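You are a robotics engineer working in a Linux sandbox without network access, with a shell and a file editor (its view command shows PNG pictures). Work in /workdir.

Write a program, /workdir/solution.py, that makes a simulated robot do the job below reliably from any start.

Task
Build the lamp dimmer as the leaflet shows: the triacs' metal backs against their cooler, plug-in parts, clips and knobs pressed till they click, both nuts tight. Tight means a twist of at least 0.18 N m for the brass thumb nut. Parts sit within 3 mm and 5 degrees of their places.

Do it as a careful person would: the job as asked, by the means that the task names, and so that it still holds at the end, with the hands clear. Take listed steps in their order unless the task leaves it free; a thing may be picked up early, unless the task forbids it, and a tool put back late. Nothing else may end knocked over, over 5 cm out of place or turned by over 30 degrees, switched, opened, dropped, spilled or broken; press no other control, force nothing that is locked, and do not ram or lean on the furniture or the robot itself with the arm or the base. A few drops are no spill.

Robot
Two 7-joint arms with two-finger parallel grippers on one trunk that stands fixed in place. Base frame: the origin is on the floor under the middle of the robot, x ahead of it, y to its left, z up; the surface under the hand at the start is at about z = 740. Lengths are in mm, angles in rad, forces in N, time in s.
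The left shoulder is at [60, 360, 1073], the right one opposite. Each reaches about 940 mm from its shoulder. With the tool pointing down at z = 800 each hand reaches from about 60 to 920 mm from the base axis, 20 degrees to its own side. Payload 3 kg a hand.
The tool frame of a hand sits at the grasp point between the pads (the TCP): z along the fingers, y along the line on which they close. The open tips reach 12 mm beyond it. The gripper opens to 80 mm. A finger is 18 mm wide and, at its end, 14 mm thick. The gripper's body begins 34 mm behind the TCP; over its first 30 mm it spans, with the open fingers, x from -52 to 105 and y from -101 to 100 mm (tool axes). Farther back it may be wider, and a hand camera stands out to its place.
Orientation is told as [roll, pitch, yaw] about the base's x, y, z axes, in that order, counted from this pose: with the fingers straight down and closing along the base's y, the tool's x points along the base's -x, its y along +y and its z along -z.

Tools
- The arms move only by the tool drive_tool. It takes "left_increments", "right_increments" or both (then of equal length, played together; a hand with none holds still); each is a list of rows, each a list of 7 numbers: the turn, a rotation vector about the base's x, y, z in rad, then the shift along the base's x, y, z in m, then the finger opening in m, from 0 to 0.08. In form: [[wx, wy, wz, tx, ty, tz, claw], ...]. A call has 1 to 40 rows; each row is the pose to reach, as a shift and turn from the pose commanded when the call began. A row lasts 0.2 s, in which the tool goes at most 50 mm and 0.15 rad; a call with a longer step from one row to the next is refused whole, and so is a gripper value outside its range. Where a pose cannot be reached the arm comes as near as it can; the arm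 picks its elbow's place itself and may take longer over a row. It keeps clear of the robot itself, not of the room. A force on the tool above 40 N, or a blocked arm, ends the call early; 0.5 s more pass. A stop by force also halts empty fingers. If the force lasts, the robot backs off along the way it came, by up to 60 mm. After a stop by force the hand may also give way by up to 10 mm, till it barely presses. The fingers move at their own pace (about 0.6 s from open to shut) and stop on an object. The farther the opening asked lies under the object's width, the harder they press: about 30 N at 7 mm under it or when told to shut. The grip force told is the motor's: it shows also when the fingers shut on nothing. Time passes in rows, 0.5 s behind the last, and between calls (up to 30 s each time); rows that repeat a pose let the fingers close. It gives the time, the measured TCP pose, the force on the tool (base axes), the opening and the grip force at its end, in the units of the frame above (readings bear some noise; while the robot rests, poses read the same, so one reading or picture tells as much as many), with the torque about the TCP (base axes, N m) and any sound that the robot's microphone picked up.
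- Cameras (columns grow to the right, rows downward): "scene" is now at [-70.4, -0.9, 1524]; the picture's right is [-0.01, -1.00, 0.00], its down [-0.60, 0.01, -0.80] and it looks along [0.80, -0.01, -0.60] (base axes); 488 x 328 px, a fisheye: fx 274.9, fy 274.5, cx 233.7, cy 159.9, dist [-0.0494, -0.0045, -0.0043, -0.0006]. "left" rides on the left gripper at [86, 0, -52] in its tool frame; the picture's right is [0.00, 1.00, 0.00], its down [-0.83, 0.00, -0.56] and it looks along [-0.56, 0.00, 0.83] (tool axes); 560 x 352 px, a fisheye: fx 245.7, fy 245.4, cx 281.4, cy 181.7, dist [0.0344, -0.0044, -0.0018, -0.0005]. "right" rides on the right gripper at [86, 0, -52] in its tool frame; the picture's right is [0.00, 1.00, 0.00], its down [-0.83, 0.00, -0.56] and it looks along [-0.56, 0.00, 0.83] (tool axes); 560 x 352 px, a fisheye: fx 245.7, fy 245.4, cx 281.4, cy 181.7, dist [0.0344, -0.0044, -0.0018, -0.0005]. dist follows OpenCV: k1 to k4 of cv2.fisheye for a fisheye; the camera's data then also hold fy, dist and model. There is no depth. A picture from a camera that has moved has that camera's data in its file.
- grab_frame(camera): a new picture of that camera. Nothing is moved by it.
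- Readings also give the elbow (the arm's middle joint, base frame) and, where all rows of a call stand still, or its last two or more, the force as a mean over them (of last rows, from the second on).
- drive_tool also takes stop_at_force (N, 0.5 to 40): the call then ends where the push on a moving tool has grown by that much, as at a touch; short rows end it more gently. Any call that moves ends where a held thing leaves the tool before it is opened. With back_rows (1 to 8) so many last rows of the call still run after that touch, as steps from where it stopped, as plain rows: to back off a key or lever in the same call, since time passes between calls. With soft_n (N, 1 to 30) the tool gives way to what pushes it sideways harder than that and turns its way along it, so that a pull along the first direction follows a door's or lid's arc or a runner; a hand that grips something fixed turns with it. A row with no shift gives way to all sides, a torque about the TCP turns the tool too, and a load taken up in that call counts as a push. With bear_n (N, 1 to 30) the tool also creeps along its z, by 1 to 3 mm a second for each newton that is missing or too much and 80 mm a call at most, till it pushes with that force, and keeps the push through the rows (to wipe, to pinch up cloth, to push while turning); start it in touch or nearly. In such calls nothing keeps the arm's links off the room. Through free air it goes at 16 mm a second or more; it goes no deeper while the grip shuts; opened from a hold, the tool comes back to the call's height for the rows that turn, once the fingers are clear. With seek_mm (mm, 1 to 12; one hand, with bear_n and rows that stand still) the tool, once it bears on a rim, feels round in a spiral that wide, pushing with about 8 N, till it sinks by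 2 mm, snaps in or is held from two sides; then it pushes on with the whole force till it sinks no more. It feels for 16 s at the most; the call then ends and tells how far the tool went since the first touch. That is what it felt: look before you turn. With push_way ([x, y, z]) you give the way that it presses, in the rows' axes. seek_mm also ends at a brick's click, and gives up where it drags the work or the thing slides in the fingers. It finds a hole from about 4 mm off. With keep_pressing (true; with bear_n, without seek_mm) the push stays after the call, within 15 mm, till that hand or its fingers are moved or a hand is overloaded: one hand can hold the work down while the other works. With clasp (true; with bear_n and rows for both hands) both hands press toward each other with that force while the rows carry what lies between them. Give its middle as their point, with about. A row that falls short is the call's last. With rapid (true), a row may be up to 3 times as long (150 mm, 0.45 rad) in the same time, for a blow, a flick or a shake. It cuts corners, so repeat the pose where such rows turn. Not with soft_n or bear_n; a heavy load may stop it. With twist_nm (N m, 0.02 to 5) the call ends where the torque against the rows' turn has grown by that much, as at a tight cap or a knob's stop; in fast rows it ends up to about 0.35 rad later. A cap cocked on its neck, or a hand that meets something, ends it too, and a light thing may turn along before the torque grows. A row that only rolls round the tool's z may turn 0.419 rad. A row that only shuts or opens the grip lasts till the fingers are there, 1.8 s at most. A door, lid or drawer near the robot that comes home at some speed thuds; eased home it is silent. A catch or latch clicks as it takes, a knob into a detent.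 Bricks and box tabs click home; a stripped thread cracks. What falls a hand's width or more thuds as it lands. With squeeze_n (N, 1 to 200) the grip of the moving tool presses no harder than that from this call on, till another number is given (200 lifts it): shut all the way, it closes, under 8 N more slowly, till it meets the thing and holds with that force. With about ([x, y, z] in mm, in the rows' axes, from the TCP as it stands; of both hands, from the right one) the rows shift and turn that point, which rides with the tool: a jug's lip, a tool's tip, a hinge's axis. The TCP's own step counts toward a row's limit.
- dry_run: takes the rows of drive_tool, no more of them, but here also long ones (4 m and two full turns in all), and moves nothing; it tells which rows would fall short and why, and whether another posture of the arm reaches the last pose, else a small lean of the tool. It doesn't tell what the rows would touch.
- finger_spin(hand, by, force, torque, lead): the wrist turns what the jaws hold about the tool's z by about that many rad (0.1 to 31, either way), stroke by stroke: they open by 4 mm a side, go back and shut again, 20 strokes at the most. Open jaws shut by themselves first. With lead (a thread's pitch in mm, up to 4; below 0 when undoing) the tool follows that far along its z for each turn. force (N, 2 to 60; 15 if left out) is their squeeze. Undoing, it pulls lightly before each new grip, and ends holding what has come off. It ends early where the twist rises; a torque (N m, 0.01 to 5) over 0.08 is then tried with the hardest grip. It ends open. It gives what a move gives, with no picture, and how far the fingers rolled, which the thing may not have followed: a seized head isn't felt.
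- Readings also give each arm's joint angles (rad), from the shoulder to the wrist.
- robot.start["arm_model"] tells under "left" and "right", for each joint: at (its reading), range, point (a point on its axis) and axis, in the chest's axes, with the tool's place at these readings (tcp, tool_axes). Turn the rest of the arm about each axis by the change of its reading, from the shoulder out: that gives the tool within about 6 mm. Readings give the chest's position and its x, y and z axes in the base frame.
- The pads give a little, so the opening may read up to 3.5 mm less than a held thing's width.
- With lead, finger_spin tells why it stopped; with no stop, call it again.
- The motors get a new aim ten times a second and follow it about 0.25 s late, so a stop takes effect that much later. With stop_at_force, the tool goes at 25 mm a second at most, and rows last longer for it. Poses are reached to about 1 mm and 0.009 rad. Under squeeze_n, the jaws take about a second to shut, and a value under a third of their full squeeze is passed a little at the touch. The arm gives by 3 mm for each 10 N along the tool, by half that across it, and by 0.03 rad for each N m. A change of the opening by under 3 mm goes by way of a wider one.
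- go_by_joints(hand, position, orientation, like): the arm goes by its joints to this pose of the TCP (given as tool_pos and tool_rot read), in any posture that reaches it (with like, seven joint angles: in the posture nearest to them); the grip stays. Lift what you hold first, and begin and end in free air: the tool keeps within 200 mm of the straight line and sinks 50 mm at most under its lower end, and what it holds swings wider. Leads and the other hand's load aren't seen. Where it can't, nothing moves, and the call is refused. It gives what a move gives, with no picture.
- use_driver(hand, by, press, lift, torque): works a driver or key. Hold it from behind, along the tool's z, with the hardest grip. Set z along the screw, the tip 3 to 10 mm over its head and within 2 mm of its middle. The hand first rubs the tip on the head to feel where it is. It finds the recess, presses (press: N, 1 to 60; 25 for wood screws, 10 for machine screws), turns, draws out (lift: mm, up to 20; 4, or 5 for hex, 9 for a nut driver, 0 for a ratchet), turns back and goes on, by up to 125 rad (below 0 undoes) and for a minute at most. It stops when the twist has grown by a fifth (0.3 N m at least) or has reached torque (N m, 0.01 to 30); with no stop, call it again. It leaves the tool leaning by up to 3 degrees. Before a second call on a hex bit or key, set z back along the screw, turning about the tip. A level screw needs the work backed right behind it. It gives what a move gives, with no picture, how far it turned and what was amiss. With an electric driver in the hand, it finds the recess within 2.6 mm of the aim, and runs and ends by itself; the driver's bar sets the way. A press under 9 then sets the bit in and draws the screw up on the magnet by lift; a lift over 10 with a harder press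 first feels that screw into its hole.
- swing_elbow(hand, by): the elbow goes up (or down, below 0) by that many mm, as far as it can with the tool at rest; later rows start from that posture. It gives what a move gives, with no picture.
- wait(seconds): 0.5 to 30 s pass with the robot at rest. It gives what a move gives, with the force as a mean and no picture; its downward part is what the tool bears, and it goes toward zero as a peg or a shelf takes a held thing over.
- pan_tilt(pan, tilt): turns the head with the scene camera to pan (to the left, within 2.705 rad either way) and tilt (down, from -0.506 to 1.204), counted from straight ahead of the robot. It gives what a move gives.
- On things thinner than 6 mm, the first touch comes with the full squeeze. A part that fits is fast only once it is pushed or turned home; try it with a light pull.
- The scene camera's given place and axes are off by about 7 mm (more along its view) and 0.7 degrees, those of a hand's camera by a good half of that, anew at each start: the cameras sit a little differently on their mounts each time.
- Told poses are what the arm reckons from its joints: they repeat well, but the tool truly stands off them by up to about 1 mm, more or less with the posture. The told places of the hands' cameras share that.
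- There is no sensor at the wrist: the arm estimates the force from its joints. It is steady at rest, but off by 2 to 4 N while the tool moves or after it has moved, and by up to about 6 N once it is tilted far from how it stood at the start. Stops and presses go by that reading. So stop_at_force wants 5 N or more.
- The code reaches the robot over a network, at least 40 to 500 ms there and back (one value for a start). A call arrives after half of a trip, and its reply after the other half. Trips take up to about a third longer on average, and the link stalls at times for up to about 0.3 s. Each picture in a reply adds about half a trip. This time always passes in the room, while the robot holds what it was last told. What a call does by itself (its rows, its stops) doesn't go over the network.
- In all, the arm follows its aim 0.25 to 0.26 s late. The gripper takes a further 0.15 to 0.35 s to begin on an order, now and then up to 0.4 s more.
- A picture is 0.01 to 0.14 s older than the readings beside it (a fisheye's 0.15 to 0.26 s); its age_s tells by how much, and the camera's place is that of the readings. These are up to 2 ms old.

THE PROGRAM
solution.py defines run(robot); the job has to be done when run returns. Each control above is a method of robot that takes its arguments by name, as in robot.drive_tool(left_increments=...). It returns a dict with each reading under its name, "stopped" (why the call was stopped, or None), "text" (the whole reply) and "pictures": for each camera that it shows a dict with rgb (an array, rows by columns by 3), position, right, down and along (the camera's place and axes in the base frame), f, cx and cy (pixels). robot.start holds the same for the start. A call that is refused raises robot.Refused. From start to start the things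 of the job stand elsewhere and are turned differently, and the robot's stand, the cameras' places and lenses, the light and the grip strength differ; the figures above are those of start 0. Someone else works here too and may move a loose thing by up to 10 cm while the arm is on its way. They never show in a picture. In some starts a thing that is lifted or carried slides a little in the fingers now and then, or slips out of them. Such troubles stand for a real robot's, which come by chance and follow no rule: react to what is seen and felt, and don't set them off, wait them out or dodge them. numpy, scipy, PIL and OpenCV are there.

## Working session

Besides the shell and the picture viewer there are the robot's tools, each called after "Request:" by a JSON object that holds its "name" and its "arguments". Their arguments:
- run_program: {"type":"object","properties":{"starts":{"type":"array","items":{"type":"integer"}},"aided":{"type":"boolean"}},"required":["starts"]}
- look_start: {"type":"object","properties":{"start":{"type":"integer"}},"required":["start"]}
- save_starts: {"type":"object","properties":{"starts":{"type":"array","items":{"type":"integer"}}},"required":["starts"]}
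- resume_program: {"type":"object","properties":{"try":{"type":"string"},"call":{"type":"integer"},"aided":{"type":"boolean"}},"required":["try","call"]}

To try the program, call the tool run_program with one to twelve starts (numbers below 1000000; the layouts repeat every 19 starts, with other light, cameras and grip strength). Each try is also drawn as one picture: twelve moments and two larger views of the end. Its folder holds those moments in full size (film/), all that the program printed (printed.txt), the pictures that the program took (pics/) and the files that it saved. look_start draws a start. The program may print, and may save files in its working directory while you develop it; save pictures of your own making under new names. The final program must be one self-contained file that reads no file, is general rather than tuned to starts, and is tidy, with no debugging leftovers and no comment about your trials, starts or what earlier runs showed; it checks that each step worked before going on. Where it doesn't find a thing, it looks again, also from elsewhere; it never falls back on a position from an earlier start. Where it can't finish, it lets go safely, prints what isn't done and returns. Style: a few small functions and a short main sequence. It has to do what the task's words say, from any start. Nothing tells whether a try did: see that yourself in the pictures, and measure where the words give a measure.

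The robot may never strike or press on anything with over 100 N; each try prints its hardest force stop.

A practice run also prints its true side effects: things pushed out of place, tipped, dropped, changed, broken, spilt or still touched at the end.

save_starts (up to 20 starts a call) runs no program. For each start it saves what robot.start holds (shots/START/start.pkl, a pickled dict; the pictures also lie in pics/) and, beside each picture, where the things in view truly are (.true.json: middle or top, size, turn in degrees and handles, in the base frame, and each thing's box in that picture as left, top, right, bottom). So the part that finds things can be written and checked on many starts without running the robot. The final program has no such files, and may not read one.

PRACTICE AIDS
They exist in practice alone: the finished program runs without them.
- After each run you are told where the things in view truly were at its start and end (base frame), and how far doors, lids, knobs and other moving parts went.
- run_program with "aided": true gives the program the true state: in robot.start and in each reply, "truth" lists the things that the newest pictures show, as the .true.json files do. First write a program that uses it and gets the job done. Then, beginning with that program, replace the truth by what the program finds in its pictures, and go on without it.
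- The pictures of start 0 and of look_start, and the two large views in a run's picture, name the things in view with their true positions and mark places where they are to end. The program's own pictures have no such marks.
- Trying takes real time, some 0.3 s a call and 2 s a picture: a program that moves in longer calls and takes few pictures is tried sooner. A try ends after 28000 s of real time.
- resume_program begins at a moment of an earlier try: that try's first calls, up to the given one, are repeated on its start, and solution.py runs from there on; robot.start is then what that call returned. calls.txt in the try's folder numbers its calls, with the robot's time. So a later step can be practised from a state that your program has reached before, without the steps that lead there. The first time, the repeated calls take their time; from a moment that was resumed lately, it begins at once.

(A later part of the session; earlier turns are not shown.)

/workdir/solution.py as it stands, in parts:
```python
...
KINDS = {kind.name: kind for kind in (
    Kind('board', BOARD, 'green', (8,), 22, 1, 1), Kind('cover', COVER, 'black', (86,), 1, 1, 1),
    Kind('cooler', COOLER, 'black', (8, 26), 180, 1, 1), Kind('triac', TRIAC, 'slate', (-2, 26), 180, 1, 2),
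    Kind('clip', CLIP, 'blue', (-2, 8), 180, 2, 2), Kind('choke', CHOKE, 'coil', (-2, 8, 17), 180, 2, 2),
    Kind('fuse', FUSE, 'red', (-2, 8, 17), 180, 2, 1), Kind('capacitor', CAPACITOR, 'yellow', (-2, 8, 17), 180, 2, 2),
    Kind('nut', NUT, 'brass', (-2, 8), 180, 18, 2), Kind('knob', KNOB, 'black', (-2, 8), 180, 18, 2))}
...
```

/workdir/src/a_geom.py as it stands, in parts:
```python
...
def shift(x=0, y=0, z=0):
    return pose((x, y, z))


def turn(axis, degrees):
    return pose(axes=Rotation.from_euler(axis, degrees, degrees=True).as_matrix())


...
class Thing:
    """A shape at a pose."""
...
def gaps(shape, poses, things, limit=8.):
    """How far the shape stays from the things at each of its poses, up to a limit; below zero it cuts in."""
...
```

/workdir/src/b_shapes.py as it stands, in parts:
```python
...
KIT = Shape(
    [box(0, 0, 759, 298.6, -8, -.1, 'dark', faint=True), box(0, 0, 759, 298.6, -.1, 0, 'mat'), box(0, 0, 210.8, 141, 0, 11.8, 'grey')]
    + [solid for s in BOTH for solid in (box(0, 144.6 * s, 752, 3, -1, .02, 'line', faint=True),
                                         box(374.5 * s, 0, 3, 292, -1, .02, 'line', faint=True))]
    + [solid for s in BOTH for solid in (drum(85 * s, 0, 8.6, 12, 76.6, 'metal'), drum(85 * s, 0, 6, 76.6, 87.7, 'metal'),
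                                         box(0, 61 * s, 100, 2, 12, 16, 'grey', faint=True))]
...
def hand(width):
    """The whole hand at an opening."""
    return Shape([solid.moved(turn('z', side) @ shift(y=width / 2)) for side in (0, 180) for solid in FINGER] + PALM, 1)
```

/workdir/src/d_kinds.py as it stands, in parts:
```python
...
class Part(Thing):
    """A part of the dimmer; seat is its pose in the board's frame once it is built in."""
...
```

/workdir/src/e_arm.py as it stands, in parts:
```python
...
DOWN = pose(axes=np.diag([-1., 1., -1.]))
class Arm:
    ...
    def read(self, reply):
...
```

View /tmp/s.png

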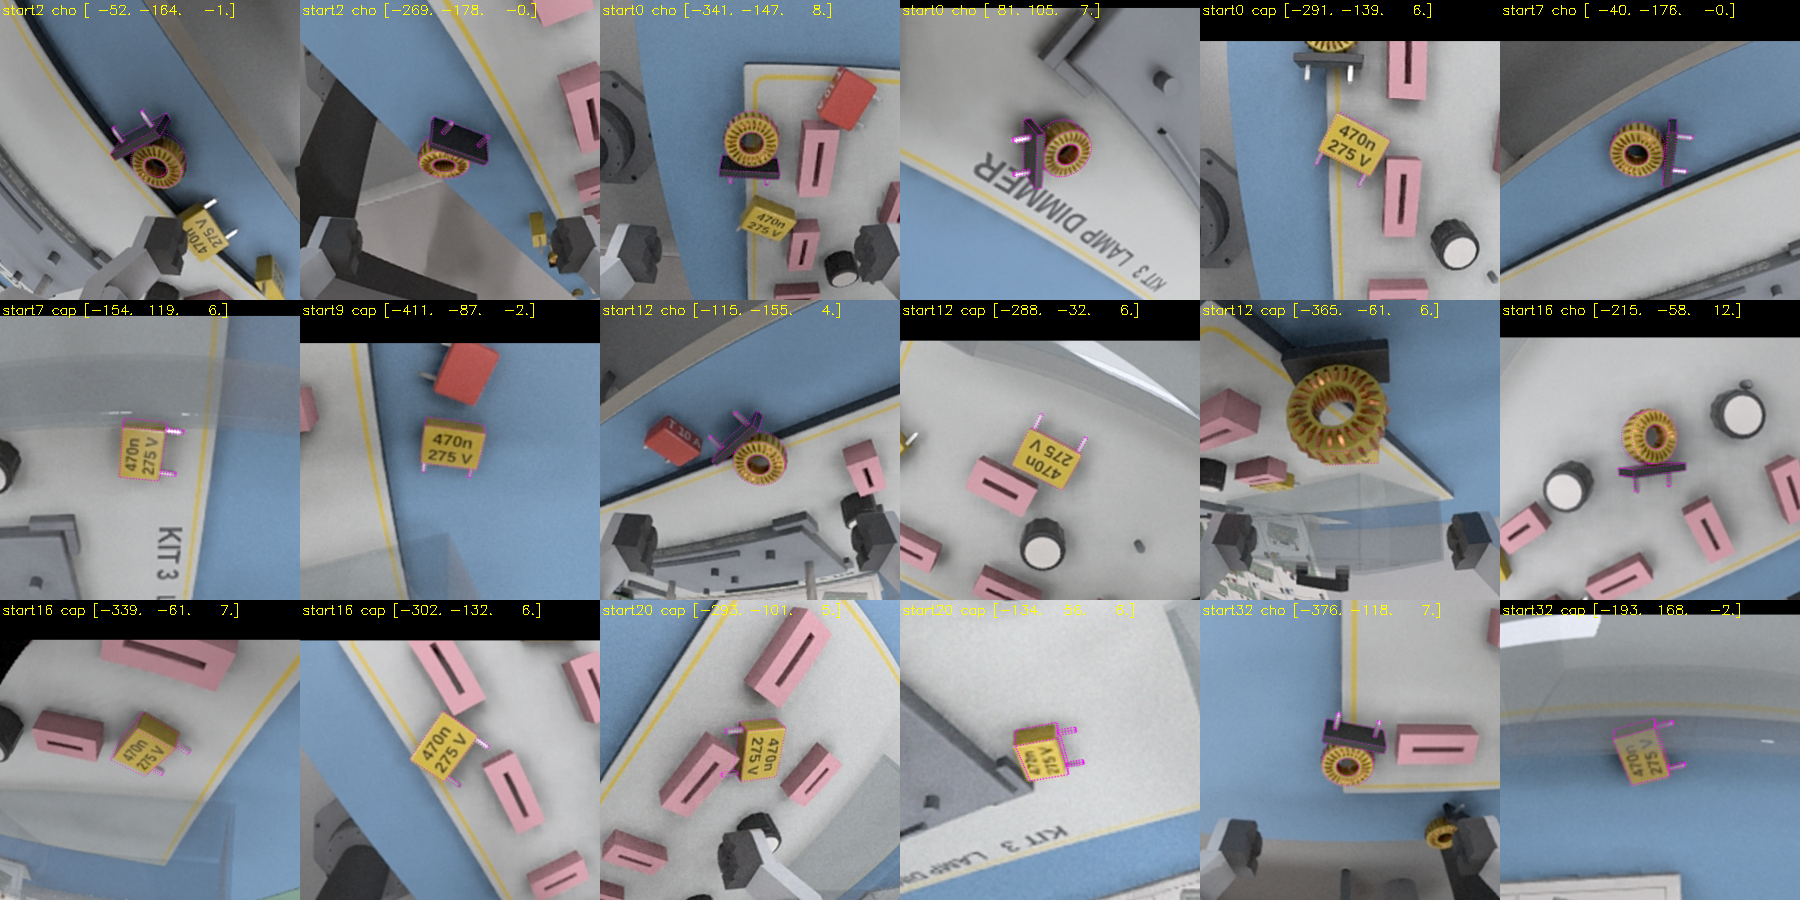

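```bash
cd /workdir && export OMP_NUM_THREADS=1 OPENBLAS_NUM_THREADS=1; cat > /tmp/v.py <<'E'
exec(open('/workdir/dev/lib.py').read())
kit=Thing(KIT,shift(z=-21.6)); P=[Part(KINDS[n],s) for n in ('board','triac','cooler','clip') for s in KINDS[n].seats]
seat=KINDS['choke'].seats[1]
for flip in (90,-90):
  for t in (-30,-20,-15,-10,0,20,30,40,45):
    row=[]
    for aside in (-8,-6,-4,0,4,6,8):
      best=[]
      for r in (4,7):
        T=seat@shift(z=16.1)@turn('x',-t)@shift(0,aside,r+12.1)@turn('z',flip)@DOWN
        paths=np.array([T@shift(z=-b) for b in (0,12,30,60)]+[shift(z=u)@T for u in (10,22,43)])
        best.append('%4.1f'%gaps(hand(14),paths,[kit]+P,6).min())
      row.append('/'.join(best))
    print(flip,t,'  '.join(row))
E
python3 /tmp/v.py
```

```text
90 -30 -12.2/-9.2  -12.2/-9.2  -11.8/-9.2  -10.4/-8.2  -8.0/-6.8  -6.0/-5.5  -4.1/-3.6
90 -20 -7.6/-5.4  -7.2/-4.9  -5.5/-4.3  -1.5/-1.0  -1.7/-0.6  -2.6/-1.6  -3.6/-2.7
90 -15 -4.3/-2.6  -2.3/-1.8  -0.3/ 0.2  -0.9/-0.6  -3.2/-2.6  -3.9/-3.6  -4.1/-3.9
90 -10  0.8/ 1.3   1.1/ 1.7  -0.3/ 0.4  -2.6/-2.1  -3.8/-3.9  -4.1/-3.9  -4.1/-4.0
90 0 -1.4/-0.5  -2.8/-2.5  -4.0/-3.9  -4.0/-3.9  -4.0/-3.9  -4.0/-3.9  -4.0/-3.9
90 20 -3.9/-4.1  -3.9/-4.1  -3.9/-3.9  -3.9/-3.1  -2.0/-1.6  -1.1/-0.3  -0.1/ 0.9
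90 30 -3.9/-3.6  -3.3/-2.8  -3.0/-1.7  -1.5/-0.7   0.4/ 1.5   0.3/ 1.1  -0.5/ 0.6
90 40 -1.8/-0.3  -1.6/-0.2  -0.6/ 0.3  -0.2/ 0.3  -1.8/-1.1  -1.8/-1.1  -1.8/-1.1
90 45 -0.8/ 0.6   0.1/ 0.8   0.2/ 1.0  -1.8/-1.0  -1.8/-1.6  -1.8/-1.6  -1.8/-1.6
-90 -30 -12.2/-9.2  -12.2/-9.2  -11.8/-9.2  -10.4/-8.2  -8.0/-6.8  -6.0/-5.5  -4.1/-3.6
-90 -20 -7.6/-5.4  -7.2/-4.9  -5.5/-4.3  -1.5/-1.0  -1.7/-0.6  -2.6/-1.6  -3.6/-2.7
-90 -15 -4.3/-2.6  -2.3/-1.8  -0.3/ 0.2  -0.9/-0.6  -3.2/-2.6  -3.9/-3.6  -4.1/-3.9
-90 -10  0.8/ 1.3   1.1/ 1.7  -0.3/ 0.4  -2.6/-2.1  -3.8/-3.9  -4.1/-3.9  -4.1/-4.0
-90 0 -1.4/-0.5  -2.8/-2.5  -4.0/-3.9  -4.0/-3.9  -4.0/-3.9  -4.0/-3.9  -4.0/-3.9
-90 20 -3.9/-4.1  -3.9/-4.1  -3.9/-3.9  -3.9/-3.1  -2.0/-1.6  -1.1/-0.3  -0.1/ 0.9
-90 30 -3.9/-3.6  -3.3/-2.8  -3.0/-1.7  -1.5/-0.7   0.4/ 1.5   0.3/ 1.1  -0.5/ 0.6
-90 40 -1.8/-0.3  -1.6/-0.2  -0.6/ 0.3  -0.2/ 0.3  -1.8/-1.1  -1.8/-1.1  -1.8/-1.1
-90 45 -0.8/ 0.6   0.1/ 0.8   0.2/ 1.0  -1.8/-1.0  -1.8/-1.6  -1.8/-1.6  -1.8/-1.6
```

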